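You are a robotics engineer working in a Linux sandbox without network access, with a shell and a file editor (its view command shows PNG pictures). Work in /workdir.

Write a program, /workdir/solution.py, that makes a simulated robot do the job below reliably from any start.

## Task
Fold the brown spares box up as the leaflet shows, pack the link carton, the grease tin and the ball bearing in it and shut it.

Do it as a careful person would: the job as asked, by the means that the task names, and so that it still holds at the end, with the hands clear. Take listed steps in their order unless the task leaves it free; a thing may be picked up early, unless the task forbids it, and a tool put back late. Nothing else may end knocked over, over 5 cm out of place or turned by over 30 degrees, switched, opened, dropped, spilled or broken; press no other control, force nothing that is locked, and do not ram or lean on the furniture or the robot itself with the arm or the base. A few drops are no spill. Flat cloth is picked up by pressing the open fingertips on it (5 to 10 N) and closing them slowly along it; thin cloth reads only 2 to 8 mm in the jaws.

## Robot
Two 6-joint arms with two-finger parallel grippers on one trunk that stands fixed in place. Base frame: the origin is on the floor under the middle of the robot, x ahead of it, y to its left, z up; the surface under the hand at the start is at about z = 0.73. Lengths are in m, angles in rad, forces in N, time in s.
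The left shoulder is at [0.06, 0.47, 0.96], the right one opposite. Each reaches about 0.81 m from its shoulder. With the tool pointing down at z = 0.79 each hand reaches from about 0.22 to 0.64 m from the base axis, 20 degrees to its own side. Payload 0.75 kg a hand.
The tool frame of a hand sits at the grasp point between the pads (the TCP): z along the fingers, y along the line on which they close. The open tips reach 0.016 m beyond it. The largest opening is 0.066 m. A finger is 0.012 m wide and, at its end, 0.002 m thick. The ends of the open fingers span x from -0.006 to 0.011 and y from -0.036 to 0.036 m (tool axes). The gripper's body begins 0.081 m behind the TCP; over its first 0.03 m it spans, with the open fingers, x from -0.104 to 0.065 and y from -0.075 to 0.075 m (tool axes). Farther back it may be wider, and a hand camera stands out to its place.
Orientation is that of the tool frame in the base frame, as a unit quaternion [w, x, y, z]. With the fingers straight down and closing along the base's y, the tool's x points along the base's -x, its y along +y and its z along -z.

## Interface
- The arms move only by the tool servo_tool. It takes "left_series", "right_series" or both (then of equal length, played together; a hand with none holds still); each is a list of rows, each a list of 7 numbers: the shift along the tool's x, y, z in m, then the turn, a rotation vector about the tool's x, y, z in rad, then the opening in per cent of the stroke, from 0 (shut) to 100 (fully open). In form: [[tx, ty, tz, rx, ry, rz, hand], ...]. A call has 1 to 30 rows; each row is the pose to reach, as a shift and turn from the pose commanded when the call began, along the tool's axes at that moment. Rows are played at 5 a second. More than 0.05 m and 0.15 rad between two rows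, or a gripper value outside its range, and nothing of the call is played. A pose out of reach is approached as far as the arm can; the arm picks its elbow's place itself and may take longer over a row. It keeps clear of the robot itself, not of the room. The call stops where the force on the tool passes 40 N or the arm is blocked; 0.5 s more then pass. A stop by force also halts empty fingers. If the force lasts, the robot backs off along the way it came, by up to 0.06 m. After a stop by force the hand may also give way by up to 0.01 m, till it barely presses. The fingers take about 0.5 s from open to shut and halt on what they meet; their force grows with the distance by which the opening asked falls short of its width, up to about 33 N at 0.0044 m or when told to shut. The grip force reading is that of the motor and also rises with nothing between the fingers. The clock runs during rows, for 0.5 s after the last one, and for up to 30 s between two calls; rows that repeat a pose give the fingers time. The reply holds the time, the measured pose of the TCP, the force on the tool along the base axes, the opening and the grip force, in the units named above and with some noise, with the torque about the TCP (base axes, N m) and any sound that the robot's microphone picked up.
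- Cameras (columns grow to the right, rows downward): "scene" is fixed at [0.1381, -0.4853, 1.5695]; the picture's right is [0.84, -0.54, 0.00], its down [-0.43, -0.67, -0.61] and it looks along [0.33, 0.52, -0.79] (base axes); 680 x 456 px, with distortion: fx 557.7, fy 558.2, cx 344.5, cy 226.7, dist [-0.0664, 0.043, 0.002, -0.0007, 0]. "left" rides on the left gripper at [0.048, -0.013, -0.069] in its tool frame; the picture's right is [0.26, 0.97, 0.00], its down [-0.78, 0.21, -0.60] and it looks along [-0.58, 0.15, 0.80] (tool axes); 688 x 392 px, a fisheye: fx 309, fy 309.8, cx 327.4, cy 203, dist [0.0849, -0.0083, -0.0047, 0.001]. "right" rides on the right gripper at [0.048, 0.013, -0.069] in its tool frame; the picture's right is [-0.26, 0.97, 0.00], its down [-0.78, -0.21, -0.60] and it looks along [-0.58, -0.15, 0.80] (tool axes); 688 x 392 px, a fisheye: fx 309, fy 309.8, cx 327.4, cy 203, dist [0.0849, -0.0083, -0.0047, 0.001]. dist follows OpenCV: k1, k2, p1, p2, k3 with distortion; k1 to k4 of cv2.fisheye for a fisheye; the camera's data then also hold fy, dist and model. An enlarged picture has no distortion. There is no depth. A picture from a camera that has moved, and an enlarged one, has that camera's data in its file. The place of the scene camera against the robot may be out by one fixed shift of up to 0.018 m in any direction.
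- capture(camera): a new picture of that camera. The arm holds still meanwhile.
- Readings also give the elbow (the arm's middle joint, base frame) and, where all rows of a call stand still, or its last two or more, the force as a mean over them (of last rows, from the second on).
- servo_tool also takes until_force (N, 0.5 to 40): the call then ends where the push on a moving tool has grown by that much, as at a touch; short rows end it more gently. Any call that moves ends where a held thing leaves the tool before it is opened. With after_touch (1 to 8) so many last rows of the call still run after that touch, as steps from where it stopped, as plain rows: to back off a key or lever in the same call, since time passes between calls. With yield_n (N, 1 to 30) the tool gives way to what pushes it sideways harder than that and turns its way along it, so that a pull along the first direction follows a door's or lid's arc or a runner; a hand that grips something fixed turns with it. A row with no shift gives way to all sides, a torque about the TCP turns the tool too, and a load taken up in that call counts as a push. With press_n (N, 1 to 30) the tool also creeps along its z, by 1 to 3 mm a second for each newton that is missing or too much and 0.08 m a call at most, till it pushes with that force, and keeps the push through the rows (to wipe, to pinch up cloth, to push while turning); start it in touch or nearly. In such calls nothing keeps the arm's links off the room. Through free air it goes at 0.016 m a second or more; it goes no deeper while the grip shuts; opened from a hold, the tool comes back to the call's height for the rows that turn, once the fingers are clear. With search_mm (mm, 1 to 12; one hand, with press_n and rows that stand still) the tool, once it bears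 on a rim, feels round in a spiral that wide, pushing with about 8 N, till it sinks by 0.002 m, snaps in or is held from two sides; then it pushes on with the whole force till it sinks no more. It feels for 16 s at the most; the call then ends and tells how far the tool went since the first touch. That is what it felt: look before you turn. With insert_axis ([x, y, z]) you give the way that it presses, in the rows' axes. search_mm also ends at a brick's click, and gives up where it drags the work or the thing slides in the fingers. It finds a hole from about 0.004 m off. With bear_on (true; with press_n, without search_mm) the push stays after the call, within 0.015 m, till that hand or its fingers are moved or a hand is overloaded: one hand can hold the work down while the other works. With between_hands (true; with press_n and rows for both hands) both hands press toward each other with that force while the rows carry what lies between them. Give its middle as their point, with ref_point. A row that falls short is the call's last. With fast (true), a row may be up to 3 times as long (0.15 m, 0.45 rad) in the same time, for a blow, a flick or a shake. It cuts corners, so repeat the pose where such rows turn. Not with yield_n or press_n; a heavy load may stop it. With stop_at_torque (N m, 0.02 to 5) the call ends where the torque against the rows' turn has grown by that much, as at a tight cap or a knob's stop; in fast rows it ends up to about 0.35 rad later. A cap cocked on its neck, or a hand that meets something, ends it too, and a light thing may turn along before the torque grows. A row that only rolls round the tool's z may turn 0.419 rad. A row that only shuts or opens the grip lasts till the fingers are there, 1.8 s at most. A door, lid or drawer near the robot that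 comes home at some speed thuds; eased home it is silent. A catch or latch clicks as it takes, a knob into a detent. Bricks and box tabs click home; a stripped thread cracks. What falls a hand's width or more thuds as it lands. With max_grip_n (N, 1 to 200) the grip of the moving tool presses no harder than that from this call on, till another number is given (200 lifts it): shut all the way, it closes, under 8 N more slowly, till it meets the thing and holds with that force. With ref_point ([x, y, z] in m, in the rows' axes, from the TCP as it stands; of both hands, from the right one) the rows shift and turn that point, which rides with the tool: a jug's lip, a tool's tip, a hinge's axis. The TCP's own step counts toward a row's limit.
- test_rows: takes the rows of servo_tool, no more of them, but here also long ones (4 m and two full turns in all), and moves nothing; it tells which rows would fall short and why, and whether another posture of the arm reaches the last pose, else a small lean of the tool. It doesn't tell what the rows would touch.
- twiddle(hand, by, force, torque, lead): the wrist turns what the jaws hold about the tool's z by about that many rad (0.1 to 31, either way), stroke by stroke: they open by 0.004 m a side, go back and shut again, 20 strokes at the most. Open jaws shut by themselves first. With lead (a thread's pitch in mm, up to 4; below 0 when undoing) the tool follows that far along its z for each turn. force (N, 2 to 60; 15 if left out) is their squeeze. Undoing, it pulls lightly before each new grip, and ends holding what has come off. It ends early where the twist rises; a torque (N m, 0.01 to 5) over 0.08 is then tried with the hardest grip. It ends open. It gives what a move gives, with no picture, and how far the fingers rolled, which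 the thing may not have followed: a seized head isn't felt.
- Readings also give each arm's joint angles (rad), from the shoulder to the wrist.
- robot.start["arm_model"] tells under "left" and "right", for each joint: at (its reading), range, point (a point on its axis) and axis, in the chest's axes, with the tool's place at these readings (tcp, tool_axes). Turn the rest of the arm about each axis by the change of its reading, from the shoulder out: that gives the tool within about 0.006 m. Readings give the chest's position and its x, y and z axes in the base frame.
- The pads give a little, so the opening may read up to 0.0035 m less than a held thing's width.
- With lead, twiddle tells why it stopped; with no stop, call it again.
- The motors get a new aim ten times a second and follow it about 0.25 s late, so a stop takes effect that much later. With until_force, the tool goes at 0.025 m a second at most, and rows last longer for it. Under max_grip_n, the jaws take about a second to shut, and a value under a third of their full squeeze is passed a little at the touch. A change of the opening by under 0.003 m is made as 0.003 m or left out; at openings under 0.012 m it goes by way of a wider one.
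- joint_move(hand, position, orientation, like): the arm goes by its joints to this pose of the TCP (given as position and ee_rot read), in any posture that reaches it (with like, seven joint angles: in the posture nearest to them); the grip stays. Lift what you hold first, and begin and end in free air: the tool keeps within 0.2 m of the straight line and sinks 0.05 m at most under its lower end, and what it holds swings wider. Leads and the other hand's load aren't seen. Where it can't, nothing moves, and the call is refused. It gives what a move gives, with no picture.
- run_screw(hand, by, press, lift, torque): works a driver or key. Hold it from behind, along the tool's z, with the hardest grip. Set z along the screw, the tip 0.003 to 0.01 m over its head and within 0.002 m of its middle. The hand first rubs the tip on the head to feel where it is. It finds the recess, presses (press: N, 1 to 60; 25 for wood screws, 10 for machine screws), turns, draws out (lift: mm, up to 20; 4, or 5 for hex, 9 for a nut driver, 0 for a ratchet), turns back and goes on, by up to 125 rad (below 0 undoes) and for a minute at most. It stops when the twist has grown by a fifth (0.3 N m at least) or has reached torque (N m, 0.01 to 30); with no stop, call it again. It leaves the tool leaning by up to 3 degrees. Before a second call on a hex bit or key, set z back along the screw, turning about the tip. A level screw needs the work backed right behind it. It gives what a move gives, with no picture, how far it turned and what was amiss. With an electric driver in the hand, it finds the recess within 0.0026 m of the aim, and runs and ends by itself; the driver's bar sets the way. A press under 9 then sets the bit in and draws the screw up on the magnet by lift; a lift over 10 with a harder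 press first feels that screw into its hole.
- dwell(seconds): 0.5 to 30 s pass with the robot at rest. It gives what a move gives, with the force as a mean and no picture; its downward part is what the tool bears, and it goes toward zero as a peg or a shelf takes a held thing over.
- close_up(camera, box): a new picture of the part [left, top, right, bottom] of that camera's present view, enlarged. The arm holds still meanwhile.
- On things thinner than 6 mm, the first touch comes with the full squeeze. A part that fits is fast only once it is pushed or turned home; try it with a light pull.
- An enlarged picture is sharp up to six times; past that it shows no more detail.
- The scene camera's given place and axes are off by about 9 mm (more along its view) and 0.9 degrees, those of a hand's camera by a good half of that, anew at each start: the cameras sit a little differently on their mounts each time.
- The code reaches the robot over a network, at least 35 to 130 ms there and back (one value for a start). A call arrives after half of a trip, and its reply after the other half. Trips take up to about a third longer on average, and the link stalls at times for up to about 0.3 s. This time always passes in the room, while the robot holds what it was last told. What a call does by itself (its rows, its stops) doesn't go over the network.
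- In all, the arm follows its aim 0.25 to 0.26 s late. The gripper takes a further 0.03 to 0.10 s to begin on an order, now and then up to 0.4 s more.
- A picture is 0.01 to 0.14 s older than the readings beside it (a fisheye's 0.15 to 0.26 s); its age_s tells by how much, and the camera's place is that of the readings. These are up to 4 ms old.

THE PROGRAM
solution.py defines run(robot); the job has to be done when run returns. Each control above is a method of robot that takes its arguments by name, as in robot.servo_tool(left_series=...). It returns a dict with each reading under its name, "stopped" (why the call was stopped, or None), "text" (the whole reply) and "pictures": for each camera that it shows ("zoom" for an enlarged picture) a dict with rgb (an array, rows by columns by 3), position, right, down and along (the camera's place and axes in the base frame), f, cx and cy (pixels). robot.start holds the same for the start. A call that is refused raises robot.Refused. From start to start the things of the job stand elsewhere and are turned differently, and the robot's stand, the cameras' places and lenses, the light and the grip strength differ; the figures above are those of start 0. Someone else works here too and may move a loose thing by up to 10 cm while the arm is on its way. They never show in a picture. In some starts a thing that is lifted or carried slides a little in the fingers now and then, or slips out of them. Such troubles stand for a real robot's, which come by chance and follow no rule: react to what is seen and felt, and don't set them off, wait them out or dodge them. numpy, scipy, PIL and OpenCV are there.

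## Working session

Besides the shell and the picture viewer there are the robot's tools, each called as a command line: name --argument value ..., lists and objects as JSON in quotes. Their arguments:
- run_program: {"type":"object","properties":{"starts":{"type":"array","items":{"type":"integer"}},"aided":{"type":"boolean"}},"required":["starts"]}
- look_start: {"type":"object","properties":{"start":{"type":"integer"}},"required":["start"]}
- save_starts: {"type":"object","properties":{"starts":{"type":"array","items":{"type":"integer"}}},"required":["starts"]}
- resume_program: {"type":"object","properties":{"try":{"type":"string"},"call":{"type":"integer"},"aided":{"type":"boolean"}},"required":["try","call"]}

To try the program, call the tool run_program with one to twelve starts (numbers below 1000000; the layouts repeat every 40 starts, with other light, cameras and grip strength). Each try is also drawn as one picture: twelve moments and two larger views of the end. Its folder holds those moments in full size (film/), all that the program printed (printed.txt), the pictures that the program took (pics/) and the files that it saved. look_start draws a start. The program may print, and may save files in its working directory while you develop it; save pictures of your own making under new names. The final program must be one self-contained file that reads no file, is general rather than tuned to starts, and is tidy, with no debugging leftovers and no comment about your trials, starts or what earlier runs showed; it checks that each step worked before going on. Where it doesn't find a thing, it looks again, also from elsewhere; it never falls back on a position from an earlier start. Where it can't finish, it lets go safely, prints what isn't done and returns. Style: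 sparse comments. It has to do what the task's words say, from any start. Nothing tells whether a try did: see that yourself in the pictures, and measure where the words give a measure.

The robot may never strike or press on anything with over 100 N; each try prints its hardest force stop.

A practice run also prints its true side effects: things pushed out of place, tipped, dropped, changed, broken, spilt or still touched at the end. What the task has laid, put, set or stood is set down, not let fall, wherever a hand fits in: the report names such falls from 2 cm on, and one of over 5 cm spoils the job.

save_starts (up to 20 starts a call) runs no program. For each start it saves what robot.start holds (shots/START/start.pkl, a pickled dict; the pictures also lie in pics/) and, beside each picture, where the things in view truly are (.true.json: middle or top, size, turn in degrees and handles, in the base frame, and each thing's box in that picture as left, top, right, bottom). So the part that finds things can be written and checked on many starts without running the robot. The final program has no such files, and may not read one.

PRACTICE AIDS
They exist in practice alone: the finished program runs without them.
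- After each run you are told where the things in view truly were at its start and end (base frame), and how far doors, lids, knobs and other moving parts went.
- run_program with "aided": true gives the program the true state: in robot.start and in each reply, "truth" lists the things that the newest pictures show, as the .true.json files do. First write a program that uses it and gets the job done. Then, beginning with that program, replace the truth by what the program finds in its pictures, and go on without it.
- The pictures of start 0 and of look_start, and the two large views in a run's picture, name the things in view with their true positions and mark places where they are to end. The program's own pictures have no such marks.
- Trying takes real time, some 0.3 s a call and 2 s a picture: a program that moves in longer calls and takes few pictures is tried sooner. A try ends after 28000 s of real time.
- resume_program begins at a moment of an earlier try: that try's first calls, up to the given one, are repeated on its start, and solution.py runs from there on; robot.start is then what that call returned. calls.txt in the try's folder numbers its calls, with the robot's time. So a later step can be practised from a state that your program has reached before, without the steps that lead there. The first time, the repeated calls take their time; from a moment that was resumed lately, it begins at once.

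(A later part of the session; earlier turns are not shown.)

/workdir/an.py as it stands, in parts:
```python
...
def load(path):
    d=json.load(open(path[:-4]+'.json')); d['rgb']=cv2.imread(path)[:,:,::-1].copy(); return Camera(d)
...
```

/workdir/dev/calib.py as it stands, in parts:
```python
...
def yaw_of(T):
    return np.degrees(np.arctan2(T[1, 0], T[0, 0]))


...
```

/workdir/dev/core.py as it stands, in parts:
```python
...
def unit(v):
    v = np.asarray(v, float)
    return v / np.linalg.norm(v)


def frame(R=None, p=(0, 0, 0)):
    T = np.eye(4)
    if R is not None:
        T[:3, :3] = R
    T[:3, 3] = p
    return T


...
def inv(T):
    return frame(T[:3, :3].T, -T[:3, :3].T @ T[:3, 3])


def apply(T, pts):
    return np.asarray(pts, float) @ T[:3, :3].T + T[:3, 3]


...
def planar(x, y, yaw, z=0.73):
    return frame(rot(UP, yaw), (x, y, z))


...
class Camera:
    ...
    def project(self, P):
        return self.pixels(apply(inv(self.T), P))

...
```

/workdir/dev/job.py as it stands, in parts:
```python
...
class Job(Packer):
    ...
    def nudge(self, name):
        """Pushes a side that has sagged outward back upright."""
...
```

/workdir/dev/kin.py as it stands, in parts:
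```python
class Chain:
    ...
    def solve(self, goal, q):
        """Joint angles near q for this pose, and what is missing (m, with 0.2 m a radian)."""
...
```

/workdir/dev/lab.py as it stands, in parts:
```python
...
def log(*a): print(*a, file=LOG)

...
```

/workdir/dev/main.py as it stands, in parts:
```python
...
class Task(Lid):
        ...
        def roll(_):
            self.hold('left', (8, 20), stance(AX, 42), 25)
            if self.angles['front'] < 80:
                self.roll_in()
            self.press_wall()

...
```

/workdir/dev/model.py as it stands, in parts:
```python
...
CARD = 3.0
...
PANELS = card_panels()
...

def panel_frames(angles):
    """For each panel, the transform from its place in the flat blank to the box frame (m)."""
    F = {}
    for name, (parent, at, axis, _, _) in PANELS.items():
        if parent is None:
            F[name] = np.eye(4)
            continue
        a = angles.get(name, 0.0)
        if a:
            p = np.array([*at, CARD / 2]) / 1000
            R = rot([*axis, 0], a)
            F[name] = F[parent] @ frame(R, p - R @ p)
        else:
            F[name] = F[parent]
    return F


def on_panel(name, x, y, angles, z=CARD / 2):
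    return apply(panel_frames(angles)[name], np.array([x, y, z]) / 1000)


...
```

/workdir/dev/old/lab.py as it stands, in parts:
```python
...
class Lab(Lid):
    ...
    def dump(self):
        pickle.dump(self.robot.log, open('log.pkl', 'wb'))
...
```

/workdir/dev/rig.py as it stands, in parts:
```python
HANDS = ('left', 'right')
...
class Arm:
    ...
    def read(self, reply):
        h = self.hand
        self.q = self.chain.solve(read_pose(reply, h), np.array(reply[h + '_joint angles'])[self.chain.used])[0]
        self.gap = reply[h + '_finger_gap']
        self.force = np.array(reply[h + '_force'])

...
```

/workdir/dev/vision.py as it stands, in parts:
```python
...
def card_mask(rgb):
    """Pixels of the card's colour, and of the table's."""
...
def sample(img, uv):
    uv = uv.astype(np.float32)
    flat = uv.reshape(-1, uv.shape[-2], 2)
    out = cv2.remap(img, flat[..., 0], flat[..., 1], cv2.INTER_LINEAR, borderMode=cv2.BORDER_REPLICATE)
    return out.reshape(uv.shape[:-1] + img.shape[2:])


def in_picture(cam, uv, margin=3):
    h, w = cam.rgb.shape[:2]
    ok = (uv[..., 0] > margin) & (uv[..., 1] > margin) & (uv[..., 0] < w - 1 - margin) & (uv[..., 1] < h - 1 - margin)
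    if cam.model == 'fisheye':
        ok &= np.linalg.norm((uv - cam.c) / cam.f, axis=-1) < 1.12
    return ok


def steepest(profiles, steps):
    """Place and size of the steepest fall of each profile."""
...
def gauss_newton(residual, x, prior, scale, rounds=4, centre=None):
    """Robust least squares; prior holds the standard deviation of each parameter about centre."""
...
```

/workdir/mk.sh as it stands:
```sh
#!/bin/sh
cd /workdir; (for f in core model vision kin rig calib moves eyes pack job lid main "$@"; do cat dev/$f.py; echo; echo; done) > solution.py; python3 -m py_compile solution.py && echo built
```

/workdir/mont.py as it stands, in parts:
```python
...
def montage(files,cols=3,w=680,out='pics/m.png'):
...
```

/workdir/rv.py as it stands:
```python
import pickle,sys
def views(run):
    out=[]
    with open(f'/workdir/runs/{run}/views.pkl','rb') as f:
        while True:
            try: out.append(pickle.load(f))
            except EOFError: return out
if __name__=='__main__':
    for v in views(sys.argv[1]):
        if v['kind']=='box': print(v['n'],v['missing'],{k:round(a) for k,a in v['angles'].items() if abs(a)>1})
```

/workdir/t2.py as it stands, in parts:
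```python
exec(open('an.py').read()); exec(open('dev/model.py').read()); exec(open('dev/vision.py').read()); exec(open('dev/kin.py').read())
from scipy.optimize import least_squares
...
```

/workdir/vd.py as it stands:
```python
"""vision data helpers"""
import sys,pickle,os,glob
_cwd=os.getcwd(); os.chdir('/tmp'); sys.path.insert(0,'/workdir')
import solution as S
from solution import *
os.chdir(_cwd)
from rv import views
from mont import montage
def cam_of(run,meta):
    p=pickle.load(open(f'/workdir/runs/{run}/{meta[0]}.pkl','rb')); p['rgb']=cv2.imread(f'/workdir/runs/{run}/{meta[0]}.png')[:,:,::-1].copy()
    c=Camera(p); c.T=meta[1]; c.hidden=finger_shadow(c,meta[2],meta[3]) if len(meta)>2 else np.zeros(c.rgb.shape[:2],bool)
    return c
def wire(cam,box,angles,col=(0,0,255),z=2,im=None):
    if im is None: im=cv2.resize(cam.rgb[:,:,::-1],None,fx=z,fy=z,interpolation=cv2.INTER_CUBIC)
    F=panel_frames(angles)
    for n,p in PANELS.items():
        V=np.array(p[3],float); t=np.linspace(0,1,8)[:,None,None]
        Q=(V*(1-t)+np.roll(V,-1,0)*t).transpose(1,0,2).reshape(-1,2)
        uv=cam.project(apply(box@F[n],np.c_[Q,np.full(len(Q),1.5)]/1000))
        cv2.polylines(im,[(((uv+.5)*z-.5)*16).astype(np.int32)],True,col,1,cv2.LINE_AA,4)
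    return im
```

View /workdir/pics/m.png

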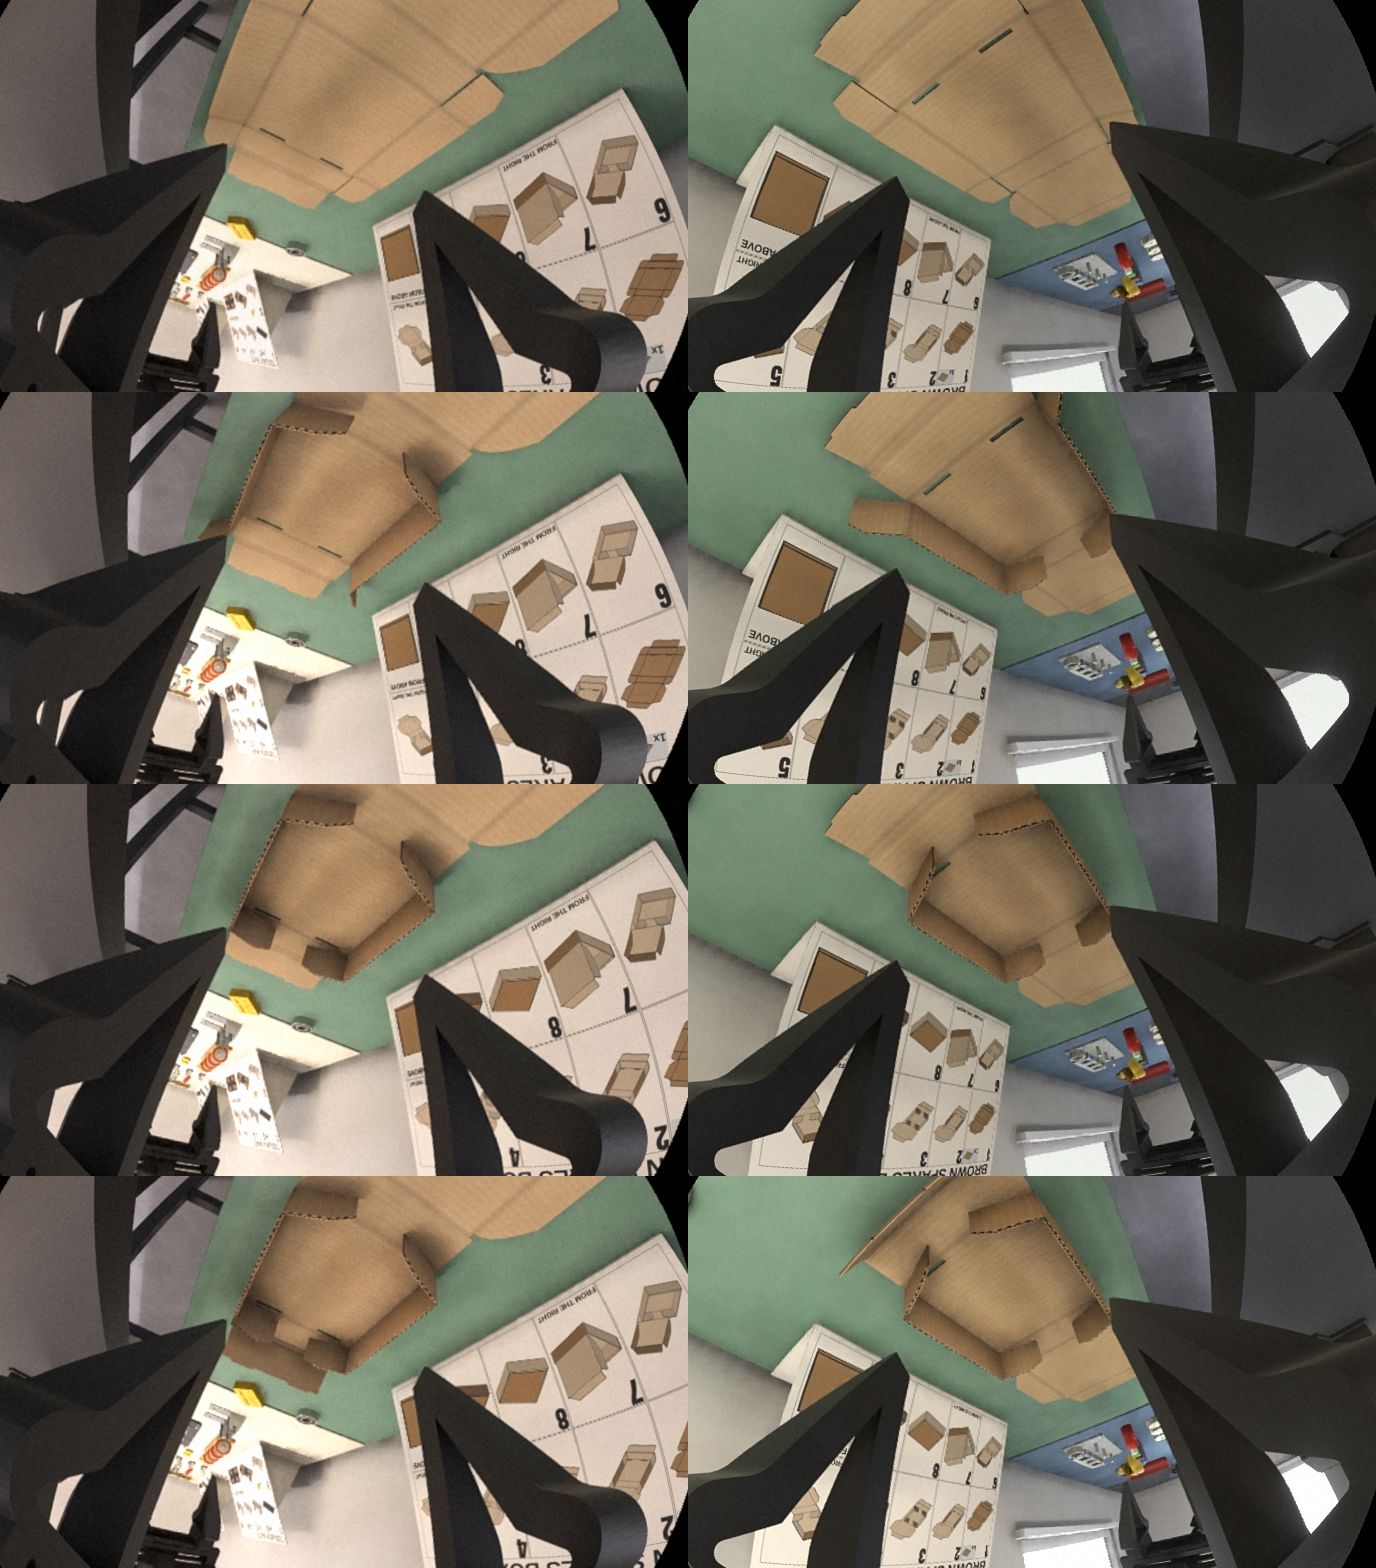

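```bash
cd /workdir; python3 - <<'E'
from vd import *
run='072_start25'; V=[v for v in views(run) if v['kind']=='box']
ims=[]
for i,h in ((14,'left'),(14,'right'),(27,'left'),(27,'right')):
    v=V[i]; c=cam_of(run,v['cams'][h])
    a=cv2.resize(c.rgb[:,:,::-1],None,fx=2,fy=2,interpolation=cv2.INTER_CUBIC); b=wire(c,v['box'],v['angles'])
    ims+= [a[:500,340:1040],b[:500,340:1040]]
montage(ims,2,700)
E
```

```text
(no output)
```

View /workdir/pics/m.png

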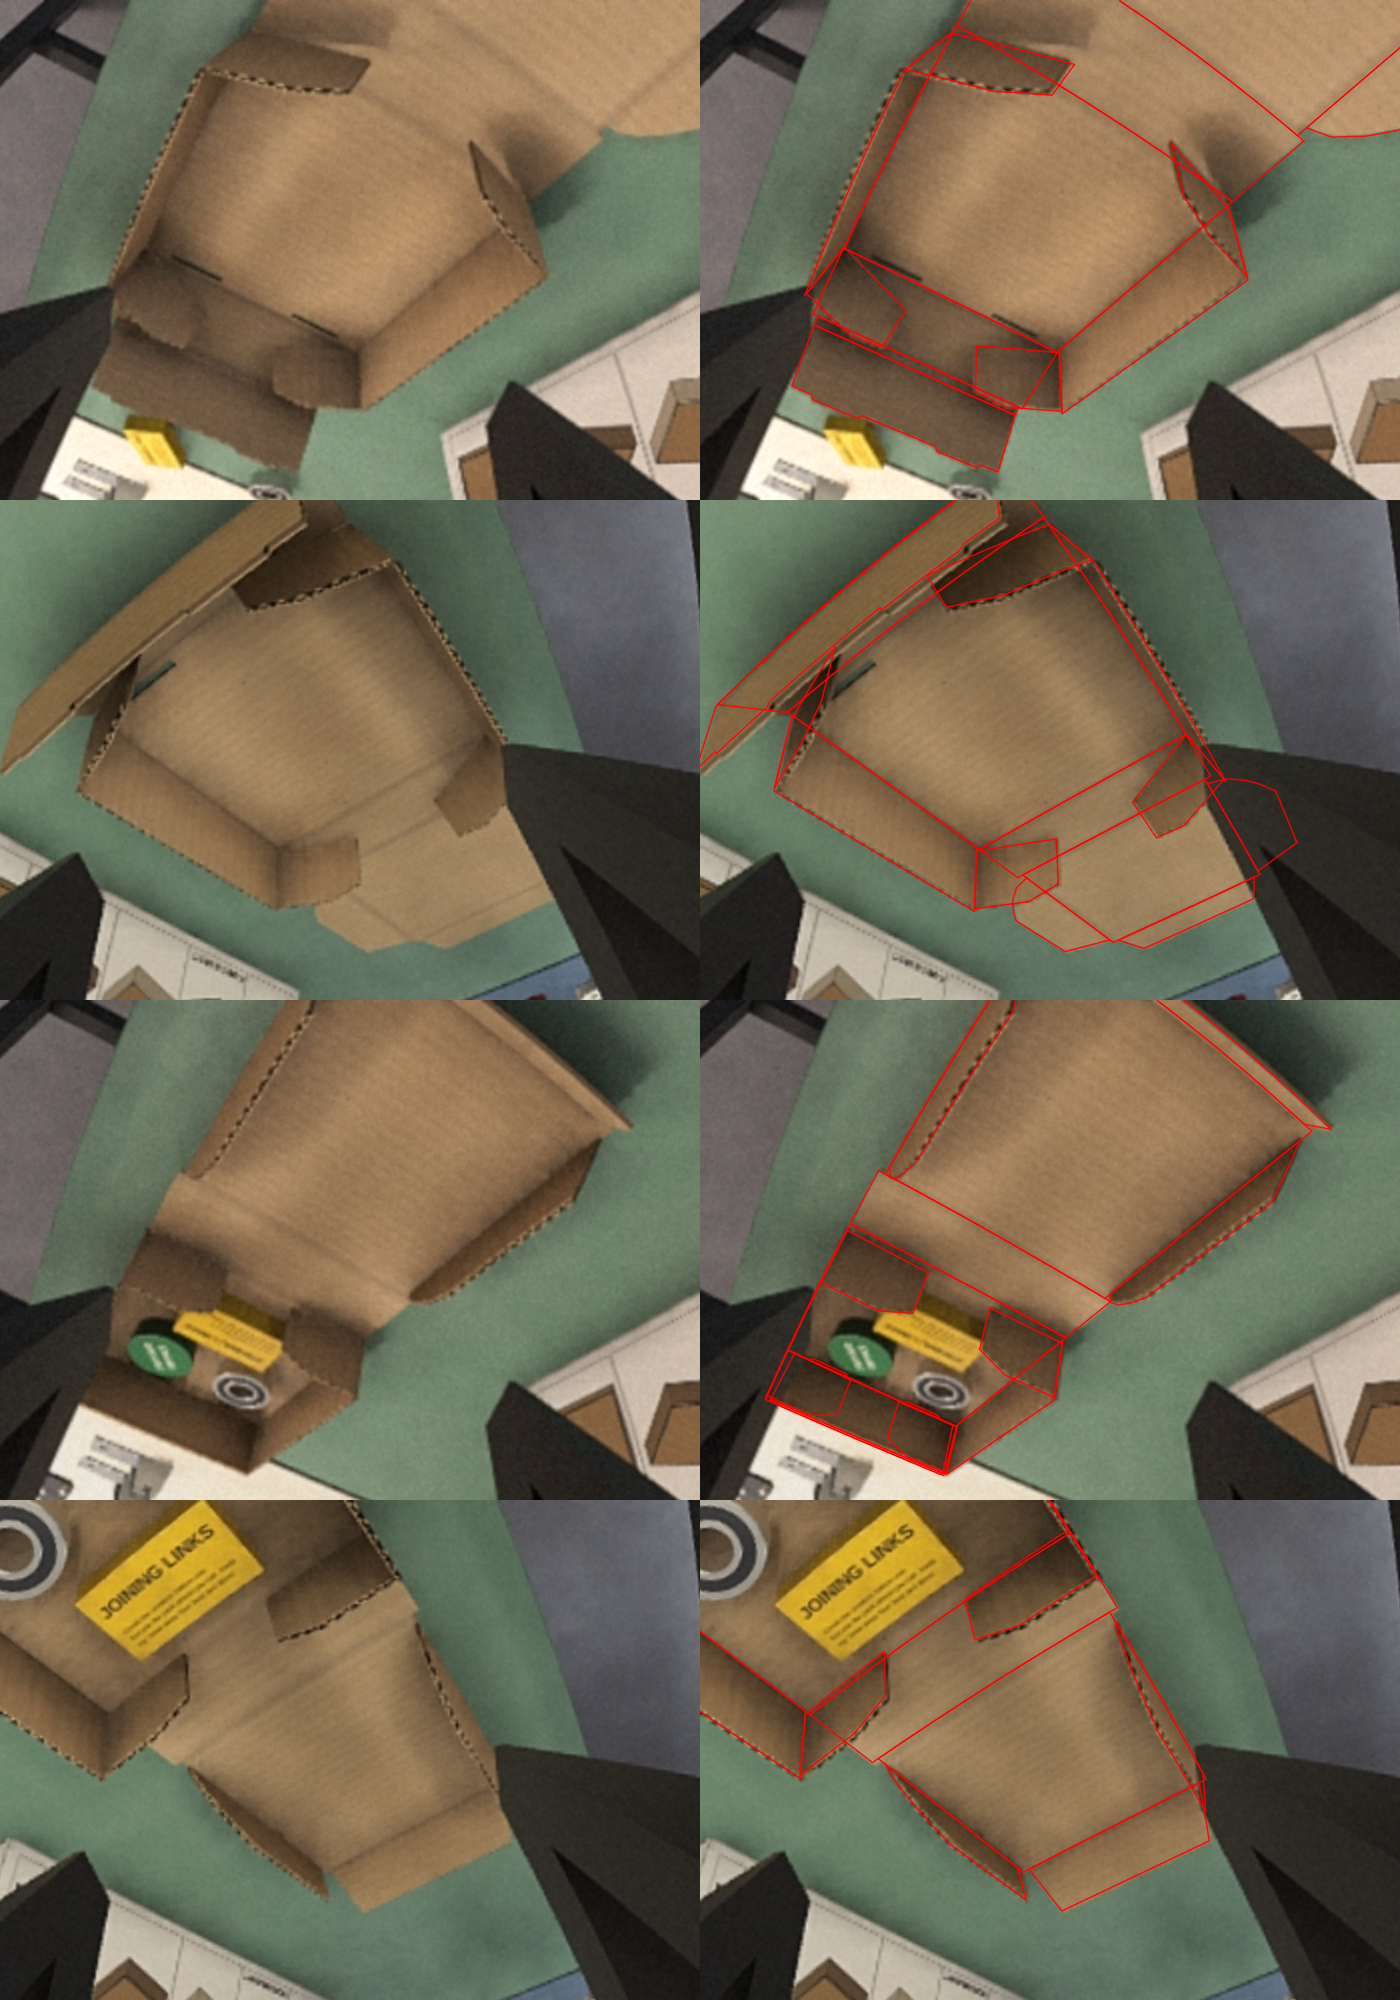

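```bash
cd /workdir; python3 - <<'E'
s=open('dev/model.py').read()
old=s[s.index("def panel_frames"):s.index("def on_panel")]
new='''def panel_frames(angles):
    """For each panel, the transform from its place in the flat blank to the box frame (m). Angles may be arrays."""
    F = {}
    for name, (parent, at, axis, _, _) in PANELS.items():
        a = np.radians(angles.get(name, 0.0))[..., None, None]
        K = np.zeros((4, 4))
        K[:3, :3] = np.cross(np.eye(3), [*axis, 0])
        K[:3, 3] = -K[:3, :3] @ [*at, CARD / 2] / 1000
        F[name] = F.get(parent, np.eye(4)) @ (np.eye(4) + np.sin(a) * K + (1 - np.cos(a)) * (K @ K))
    return F


'''
s=s.replace(old,new)
open('dev/model.py','w').write(s)
E
cat > dev/sight.py <<'E'
RANGES = {'side-': (-3, 150), 'side+': (-3, 150), 'bear-': (-70, 140), 'bear+': (-70, 140), 'fear-': (-70, 140), 'fear+': (-70, 140),
          'front': (0, 96), 'bend': (-3, 186), 'back': (0, 93), 'lid': (-3, 99), 'wing-': (-3, 150), 'wing+': (-3, 150), 'flap': (-3, 120)}


def hinges(angles):
    """Shares the inner wall's bend between its two creases, which lie too close together to be told apart."""
    top = np.interp(angles['bend'], (-20, 20, 50, 68, 110, 180, 200), (-3, 3, 36, 48, 55, 90, 100))
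    return {**angles, 'top': top, 'inner': angles['bend'] - top}


def contour_samples(spacing=10.0):
    """Points along each panel's cut edges and crease: panel number, place, outward normal, whether cut. And a map of the panels."""
    out, chart = [], np.full((300, 560), 255, np.uint8)
    for j, (parent, at, axis, outline, cut) in enumerate(PANELS.values()):
        V = np.array(outline, float)
        cv2.fillPoly(chart, [np.round((V + (150, 205))[:, ::-1] * 8).astype(np.int32)], j, shift=3)
        for i, (a, b) in enumerate(zip(V, np.roll(V, -1, 0))):
            if i in cut or (parent and np.abs((np.array([a, b]) - at) @ [axis[1], -axis[0]]).max() < 0.1):
                n = unit([b[1] - a[1], a[0] - b[0]])
                n *= np.sign(n @ (a - V.mean(0)))
                m = max(1, round(np.linalg.norm(b - a) / spacing))
                out += [(j, [*(a + (b - a) * (k + 0.5) / m) / 1000, CARD / 2000, 1], [*n, 0, 0], i in cut) for k in range(m)]
    return [np.array(column) for column in zip(*out)] + [chart]


OWNER, SPOT, OUTWARD, CUT, CHART = contour_samples()


def normed(v):
    return v / np.maximum(np.linalg.norm(v, axis=-1, keepdims=True), 1e-9)


def placed_panels(box, angles):
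    return box @ np.stack(np.broadcast_arrays(*panel_frames(hinges(angles)).values()), -3).reshape(-1, len(PANELS), 4, 4)


def first_hit(F, eye, P):
    """How far behind each point (m) the ray through it first meets a panel."""
    F, d = F.astype(np.float32), (P - eye).astype(np.float32)
    e = ((eye.astype(np.float32) - F[..., None, :3, 3]) @ F[..., :3, :3] * 1000 + np.float32([150.5, 205.5, -CARD / 2])).swapaxes(-1, -2)
    local = F[..., :3, :3].swapaxes(-1, -2) @ d.swapaxes(-1, -2)[:, None]
    t = -e[:, :, 2] / (local[:, :, 2] + 1e-9)
    x, y = (np.clip(e[:, :, k] + t * local[:, :, k], 0, CHART.shape[k] - 1).astype(np.int32) for k in (0, 1))
    t[(CHART[x, y] != np.arange(len(PANELS))[:, None]) | (t < 0)] = np.inf
    return (t.min(1) / 1000 - 1) * np.linalg.norm(d, axis=-1)


class Sight:
    """A picture, prepared for judging how well a shape of the box fits it."""

    def __init__(self, cam):
        self.cam, self.eye = cam, cam.T[:3, 3]
        im = cv2.GaussianBlur(cam.rgb.astype(np.float32), (0, 0), 0.8) + 3
        warmth = np.log(im[..., 0] / im[..., 2])
        card, _ = card_mask(cam.rgb)
        warmth -= np.median(warmth[card]) if card.any() else 0.55
        card = np.clip(warmth / 0.3 + 1.3, 0, 1) * np.clip(3.5 - warmth / 0.2, 0, 1) * np.clip((im[..., 0] / im[..., 1] - 0.92) / 0.1, 0, 1)
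        light = np.log(im.mean(2) + 10)
        gx, gy = np.gradient(light, axis=1), np.gradient(light, axis=0)
        self.steps = cv2.GaussianBlur(np.dstack([gx * gx, gx * gy, gy * gy]), (0, 0), 1.1)
        rows, cols = np.indices(light.shape)
        self.shown = (in_picture(cam, np.dstack([cols, rows])) & ~cam.hidden).astype(np.float32)
        self.card = {blur: cv2.GaussianBlur(card * self.shown, (0, 0), blur) / (cv2.GaussianBlur(self.shown, (0, 0), blur) + 1e-4) for blur in (0.5, 3, 8)}

    def contours(self, F):
        """Each edge point where the picture should show it, the way out of its panel, and what lies beyond it: 1 the room, 2 card, 0 not to be seen."""
        own = F[:, OWNER]
        P, N, Z = (own @ SPOT[..., None])[..., :3, 0], (own @ OUTWARD[..., None])[..., :3, 0], own[..., :3, 2]
        out = normed(np.cross(P - self.eye, np.cross(N, Z)))
        out *= np.where((out * N).sum(-1, keepdims=True) < 0, -1, 1)
        here, beyond = np.split(first_hit(F, self.eye, np.concatenate([P, P + out * 0.004], 1)), 2, 1)
        kind = (here > -0.002) * np.where(np.isinf(beyond), 1, 2 * (beyond > 0.008))
        rim = (kind == 1) | ~CUT | (((P - self.eye) * N).sum(-1) > 0)
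        return P + out * (np.abs((out * Z).sum(-1)) * rim * CARD / 2000)[..., None], out, kind

    def pixels(self, P, out):
        uv = self.cam.project(P)
        return uv, normed(self.cam.project(P + out * 0.001) - uv)

    def step(self, uv, n):
        J = sample(self.steps, uv)
        return np.sqrt(np.maximum(J[..., 0] * n[..., 0] ** 2 + 2 * J[..., 1] * n[..., 0] * n[..., 1] + J[..., 2] * n[..., 1] ** 2, 0))

    def evidence(self, P, out, kind, blur=0.5):
        """For each edge point, how strongly the picture bears it out."""
        uv, n = self.pixels(P, out)
        inside, outside = (sample(self.card[blur], uv + n * k * (blur + 1.2)) for k in (-1, 1))
        fit = inside - outside
        if blur < 1:
            step = self.step(uv, n)
            fit = np.where(kind == 1, fit, inside * outside * step**2 / (step**2 + 0.03**2))
        return (fit - 0.3) * sample(self.shown, uv) * ((kind == 1) | (kind > 0) & (blur < 1))

    def find_edges(self, P, out, kind, reach):
        """Where the picture shows the edge near each point, with its direction and a weight."""
        uv, n = self.pixels(P, out)
        steps = np.arange(-reach - 1, reach + 1.1, 0.5)
        line = uv[:, None] + steps[:, None] * n[:, None]
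        card = sample(self.card[0.5], line)
        step = self.step(line, n[:, None]) * card
        at, size = steepest(np.where(kind[:, None] == 1, card, -(np.cumsum(step, 1) - step / 2) * 2) , steps)
        weight = np.clip(size / 0.15 - 0.4, 0, 1) * np.where(kind == 1, 1, 0.5 * (kind == 2)) * sample(self.shown, line).min(1)
        return uv + n * at[:, None], n, weight


def support(sights, box, angles):
    F = placed_panels(box, angles)
    return sum(s.evidence(*s.contours(F)) for s in sights)


def shift_box(sights, box, angles, reach, turn, blur):
    """The best place of the box in this shape, on a grid round box."""
    shifts = np.linspace(-reach, reach, 2 * int(reach * 700 / blur) + 1)
    x, y = (g.ravel() for g in np.meshgrid(shifts, shifts))
    moves = np.column_stack([x, y, 0 * x])[:, None]
    best = (-np.inf, box)
    for yaw in np.linspace(-turn, turn, 2 * int(turn * 2.4 / blur) + 1):
        turned, score = box @ planar(0, 0, yaw, 0), 0
        for s in sights:
            P, out, kind = (v[0] for v in s.contours(placed_panels(turned, angles)))
            score = score + (s.evidence(P[kind == 1] + moves, out[kind == 1], kind[kind == 1], blur)).sum(1)
        if np.max(score) > best[0]:
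            best = (np.max(score), frame(p=moves[np.argmax(score), 0]) @ turned)
    return best[1]


def scan_hinges(sights, box, angles, guesses):
    """Tries each hinge through its range. An angle far from all guesses needs more evidence."""
    def scan(**ranges):
        trial = dict(zip(ranges, (g.ravel() for g in np.meshgrid(*ranges.values()))))
        doubt = sum(np.min([np.minimum(((a - g[name]) / 5) ** 2, 2.5) for g in guesses], 0) for name, a in trial.items())
        best = np.argmax(support(sights, box, {**angles, **trial}).sum(1) - doubt)
        angles.update({name: a[best] for name, a in trial.items()})

    angles = dict(angles)
    for name, (low, high) in RANGES.items():
        scan(**{name: np.r_[np.arange(low, high + 1, 3), angles[name], [g[name] for g in guesses]]})
        child = dict(front='bend', back='lid').get(name)
        if child and angles[name] > 5:
            scan(**{n: angles[n] + np.arange(-18, 19, 3) for n in (name, child)})
    return angles


def refine_box(sights, box, angles, reaches, free=8.0):
    """Least squares on the edges: the box's place, its angles and a little slack for each camera."""
    names = list(RANGES)
    prior = np.r_[0.02, 0.02, 0.1, np.full(len(names), np.radians(free)), np.tile([0.0007] * 3 + [0.004] * 3, len(sights))]

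    def unpack(x):
        return box @ planar(x[0], x[1], np.degrees(x[2]), 0), {n: angles[n] + np.degrees(a) for n, a in zip(names, x[3:])}

    def residual(x):
        F = placed_panels(*unpack(x))[0]
        out = []
        for s, slack, (k, local, seen, n, weight) in zip(sights, x[3 + len(names):].reshape(-1, 6), found):
            uv = s.cam.pixels((inv(s.cam.T @ nudge(slack)) @ F[OWNER[k]] @ local)[:, :3, 0])
            out.append(((seen - uv) * n).sum(1) * weight)
        return np.concatenate(out)

    x = np.zeros(len(prior))
    for reach in reaches:
        F, found = placed_panels(*unpack(x)), []
        for s, slack in zip(sights, x[3 + len(names):].reshape(-1, 6)):
            P, out, kind = (v[0] for v in s.contours(F))
            seen, n, weight = s.find_edges(apply(s.cam.T @ inv(nudge(slack)) @ inv(s.cam.T), P), out, kind, reach)
            k = weight > 0.1
            found.append((k, np.linalg.solve(F[0, OWNER[k]], np.insert(P[k], 3, 1, 1)[..., None]), seen[k], n[k], weight[k]))
        x, _ = gauss_newton(residual, x, prior, max(1.0, reach / 3), 2)
    return unpack(x)


def fit_box(cams, box, guesses, reach=0.03, turn=6):
    """The box's place and angles in these pictures, and the share of its visible edges that they bear out."""
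    sights = [Sight(cam) for cam in cams]
    starts = []
    for angles in guesses:
        B = shift_box(sights, box, angles, reach, turn, 8) if reach > 0.03 else box
        B, _ = refine_box(sights, shift_box(sights, B, angles, 0.03, 6, 3), angles, (5, 3), 0.3)
        starts.append((support(sights, B, angles).sum(), B, angles))
    _, box, angles = max(starts, key=lambda s: s[0])
    for _ in range(2):
        box, angles = refine_box(sights, box, scan_hinges(sights, box, angles, guesses), (3, 2))
    F = placed_panels(box, angles)
    fits = np.concatenate([s.evidence(*s.contours(F))[0] for s in sights])
    return box, angles, np.sum(fits > 0.1) / max(np.sum(fits != 0), 60)
E
sed -i 's/for f in core model vision kin/for f in core model vision sight kin/' mk.sh; ./mk.sh lab x
cat > vt.py <<'E'
"""offline test of fit_box: vt.py run[,run] [indices]"""
from vd import *
import time, multiprocessing as mp
cv2.setNumThreads(1)
def red(A): return {n:(A.get('top',0)+A.get('inner',0) if n=='bend' else A.get(n,0)) for n in RANGES}
def one(job):
    run,v=job; t=time.process_time()
    cams=[cam_of(run,v['cams'][h]) for h in HANDS if h in v['cams']]
    old,true=red(v['before'][1]),red(v['angles']); rng=np.random.default_rng(v['n'])
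    guess={n:(true[n]+rng.normal()*4 if abs(true[n]-old[n])>8 else old[n]) for n in old}
    G=[old,guess] if guess!=old and not os.environ.get('NOG') else [old]
    B,A,q=fit_box(cams,v['before'][0],G)
    d=inv(v['box'])@B
    return run,v['n'],np.r_[d[:2,3]*1000,yaw_of(d)],{n:A[n]-true[n] for n in A},true,q,time.process_time()-t,B,A,v['missing']
if __name__=='__main__':
    runs=[os.path.basename(r) for a in sys.argv[1].split(',') for r in sorted(glob.glob(f'runs/{a}*')) if os.path.exists(r+'/views.pkl')]
    jobs=[(r,v) for r in runs for v in views(r) if v['kind']=='box' and (len(sys.argv)<3 or v['n'] in eval(sys.argv[2]))]
    with mp.Pool(2) as p: R=p.map(one,jobs,1)
    pickle.dump(R,open('/tmp/vt.pkl','wb'))
    for run,n,d,e,true,q,t,B,A,miss in R:
        bad={k:(round(true[k]),round(x)) for k,x in e.items() if abs(x)>4}
        if bad or np.abs(d[:2]).max()>3 or abs(d[2])>1 or len(sys.argv)>2: print(run,n,d.round(1),f'q{q:.2f}',' '.join(f'{k}={a}{b:+d}' for k,(a,b) in bad.items()))
    D=np.array([r[2] for r in R]); print(len(R),'pose mean',D.mean(0).round(2),'sd',D.std(0).round(2),'t',np.mean([r[6] for r in R]).round(1),'q',np.percentile([r[5] for r in R],[0,5,50]).round(2))
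    print({k:(round(float(np.median([r[3][k] for r in R])),1),round(float(np.percentile(np.abs([r[3][k] for r in R]),90)),1)) for k in RANGES})
E
export OMP_NUM_THREADS=1 OPENBLAS_NUM_THREADS=1; time python3 vt.py 072_start25
```

```text
built
072_start25 244 [-0.6  0.6  0.2] q0.97 bend=16-4
072_start25 292 [-0.8  0.6  0.3] q0.96 bend=16-4
072_start25 336 [-0.7  0.7  0.2] q0.98 bend=16-4
072_start25 447 [-0.9  1.6  0.2] q0.92 fear-=90-93 bend=179-29
072_start25 471 [-0.7  1.6  0.2] q0.89 bend=179-43
072_start25 500 [-0.8  1.2  0.3] q0.94 fear+=90+8 front=90-6 bend=179-22
072_start25 543 [-0.1  1.8  0.4] q0.96 fear-=90-18 fear+=90+7 bend=179-7
072_start25 558 [0.1 1.3 0.3] q0.93 fear+=90+14 bend=179-16
072_start25 572 [-0.2  1.3  0.3] q0.92 fear-=90-18 fear+=90+12 bend=179-8
072_start25 590 [-0.2  1.6  0.2] q0.97 bend=179-16
072_start25 609 [-0.   1.4  0.2] q0.98 front=90-4 bend=179-9
072_start25 628 [0.1 1.4 0.3] q0.98 bend=179-15
072_start25 645 [-0.   1.6  0.1] q0.93 bend=179-39
072_start25 686 [ 0.7  0.1 -0. ] q0.92 fear-=90-4 front=90-6 bend=179-8
072_start25 722 [ 0.9 -1.1  0.3] q0.87 front=90-5 bend=180-11 back=0+14 lid=13-14
072_start25 731 [-1.9  1.9  0.2] q0.75 bend=179-30 wing+=102-33
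072_start25 753 [ 0.2 -2.2  0.1] q0.70 front=90-7 wing+=102-60 flap=87+36
31 pose mean [-0.46  0.72  0.2 ] sd [0.67 0.84 0.09] t 1.6 q [0.7  0.81 0.97]
{'side-': (0.2, 1.5), 'side+': (0.6, 1.5), 'bear-': (-0.6, 2.4), 'bear+': (-0.1, 1.9), 'fear-': (0.0, 4.3), 'fear+': (0.6, 7.1), 'front': (-0.1, 4.7), 'bend': (-4.2, 29.3), 'back': (1.1, 2.3), 'lid': (-1.4, 2.7), 'wing-': (0.0, 0.7), 'wing+': (-0.1, 2.1), 'flap': (-0.4, 1.3)}
real	0m25.809s
user	0m47.821s
sys	0m1.187s
```

```bash
cd /workdir; export OMP_NUM_THREADS=1 OPENBLAS_NUM_THREADS=1; sed -i "s/        bad={k:(round(true\[k\]),round(x)) for k,x in e.items() if abs(x)>4}/        bad={k:(round(true[k]),round(x)) for k,x in e.items() if abs(x)>5 and not (true['bend']>170 and k in ('bend','fear-','fear+','front'))}/" vt.py; time python3 vt.py 069,071,072
```

```text
069_start12 266 [ 0.4 -0.3  0.1] q0.95 bend=14-6
069_start12 289 [ 0.7 -0.7  0. ] q0.94 bend=14-5
069_start12 303 [ 1.1 -0.5 -0. ] q0.95 bend=14-6
069_start12 348 [ 1.  -0.8 -0.1] q0.91 bend=14-6
069_start12 442 [ 0.4 -1.4  0.1] q0.92 fear-=88+53
069_start2 171 [ 0.5 -0.8  0.3] q0.97 side-=12-7
069_start38 135 [ 1.  -1.  -0.5] q0.98 bend=15-5
069_start38 274 [ 0.5 -0.5 -0.2] q0.98 bend=15-6
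069_start38 299 [ 1.3 -0.7 -0.3] q0.96 bend=15-5
069_start38 313 [ 1.5 -0.8 -0.4] q0.95 bend=15-5
069_start38 355 [ 1.3 -0.1 -0.4] q0.95 bend=15-7
069_start38 450 [ 0.4 -1.3 -0.3] q0.94 fear-=86+52
072_start2 136 [ 0.6 -0.9  0.2] q0.98 side-=0+19
072_start2 212 [124.2  28.7  33.8] q0.13 flap=1-10
072_start2 240 [ 0.7 -0.6  0.3] q0.98 fear-=0+6
072_start2 768 [-0.  -1.9  0. ] q0.91 back=0+12 lid=13-13
072_start2 777 [-0.7  0.4  0.1] q0.84 back=90+5 lid=62-6 wing+=102-24 flap=66+7
072_start2 799 [-0.  -1.6  0.1] q0.77 lid=92-5 flap=88-20
072_start25 722 [ 0.9 -1.1  0.3] q0.87 back=0+14 lid=13-14
072_start25 731 [-1.9  1.9  0.2] q0.75 wing+=102-33
072_start25 753 [ 0.2 -2.2  0.1] q0.70 wing+=102-60 flap=87+36
072_start33 111 [-0.6  0.1 -0.1] q0.98 bend=19-5
072_start33 164 [-0.9  0.6 -0.2] q0.98 bend=19-5
072_start33 181 [-0.  -0.1 -0.1] q0.96 bear-=0+6
072_start33 200 [-1.4 -0.  -0.2] q0.89 side+=24+5
072_start33 220 [-0.8 -0.2 -0.3] q0.97 bend=19-8
072_start33 239 [-1.3  0.3 -0.2] q0.96 bend=19-9
072_start38 239 [ 0.6 -0.6 -0.4] q0.98 bend=18-7
072_start38 325 [ 1.2 -0.1 -0.3] q0.94 bend=18-7
072_start38 701 [-1.7 -1.4 -0.7] q0.91 lid=12-13
072_start38 710 [-1.4  0.4 -0.1] q0.80 lid=62-5 wing+=102-81
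072_start38 732 [-0.8 -0.5 -0.6] q0.92 bear-=91-94 wing+=102-45 flap=88-24
205 pose mean [0.65 0.14 0.17] sd [8.69 2.14 2.36] t 1.6 q [0.13 0.87 0.97]
{'side-': (0.2, 3.1), 'side+': (0.6, 1.7), 'bear-': (-0.3, 2.6), 'bear+': (0.1, 1.6), 'fear-': (0.2, 3.8), 'fear+': (0.6, 2.2), 'front': (0.8, 3.2), 'bend': (-2.5, 29.9), 'back': (1.1, 2.4), 'lid': (-1.2, 2.7), 'wing-': (0.0, 0.6), 'wing+': (-0.0, 1.6), 'flap': (-0.3, 1.7)}
real	2m43.440s
user	5m18.233s
sys	0m3.392s
```

```bash
cd /workdir
cat > vs.py <<'E'
"""show fits from the last vt.py: vs.py run:n[:hand] ..."""
from vd import *
R={(r[0],r[1]):r for r in pickle.load(open('/tmp/vt.pkl','rb'))}
ims=[]
for a in sys.argv[1:]:
    run,n,*hs=a.split(':'); r=R[run,int(n)]; v=[v for v in views(run) if v['n']==int(n) and v['kind']=='box'][0]
    for h in hs or [h for h in HANDS if h in v['cams']]:
        c=cam_of(run,v['cams'][h]); im=cv2.resize(c.rgb[:,:,::-1],None,fx=2,fy=2,interpolation=cv2.INTER_CUBIC); s=Sight(c)
        P,out,kind=s.contours(placed_panels(r[7],r[8])); e=s.evidence(P,out,kind)[0]
        for p,k,x in zip(c.project(P[0]),kind[0],e):
            if k and x: cv2.circle(im,tuple(np.round((p+.5)*2-.5).astype(int).tolist()),1,(0,0,255) if x<0.1 else (255,0,0) if k==1 else (255,255,0),-1)
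        ims.append(im[:520,300:1100])
montage(ims,2,700)
E
python3 vs.py 072_start25:731 072_start38:710 072_start25:753 072_start2:136
```

```text
(no output)
```

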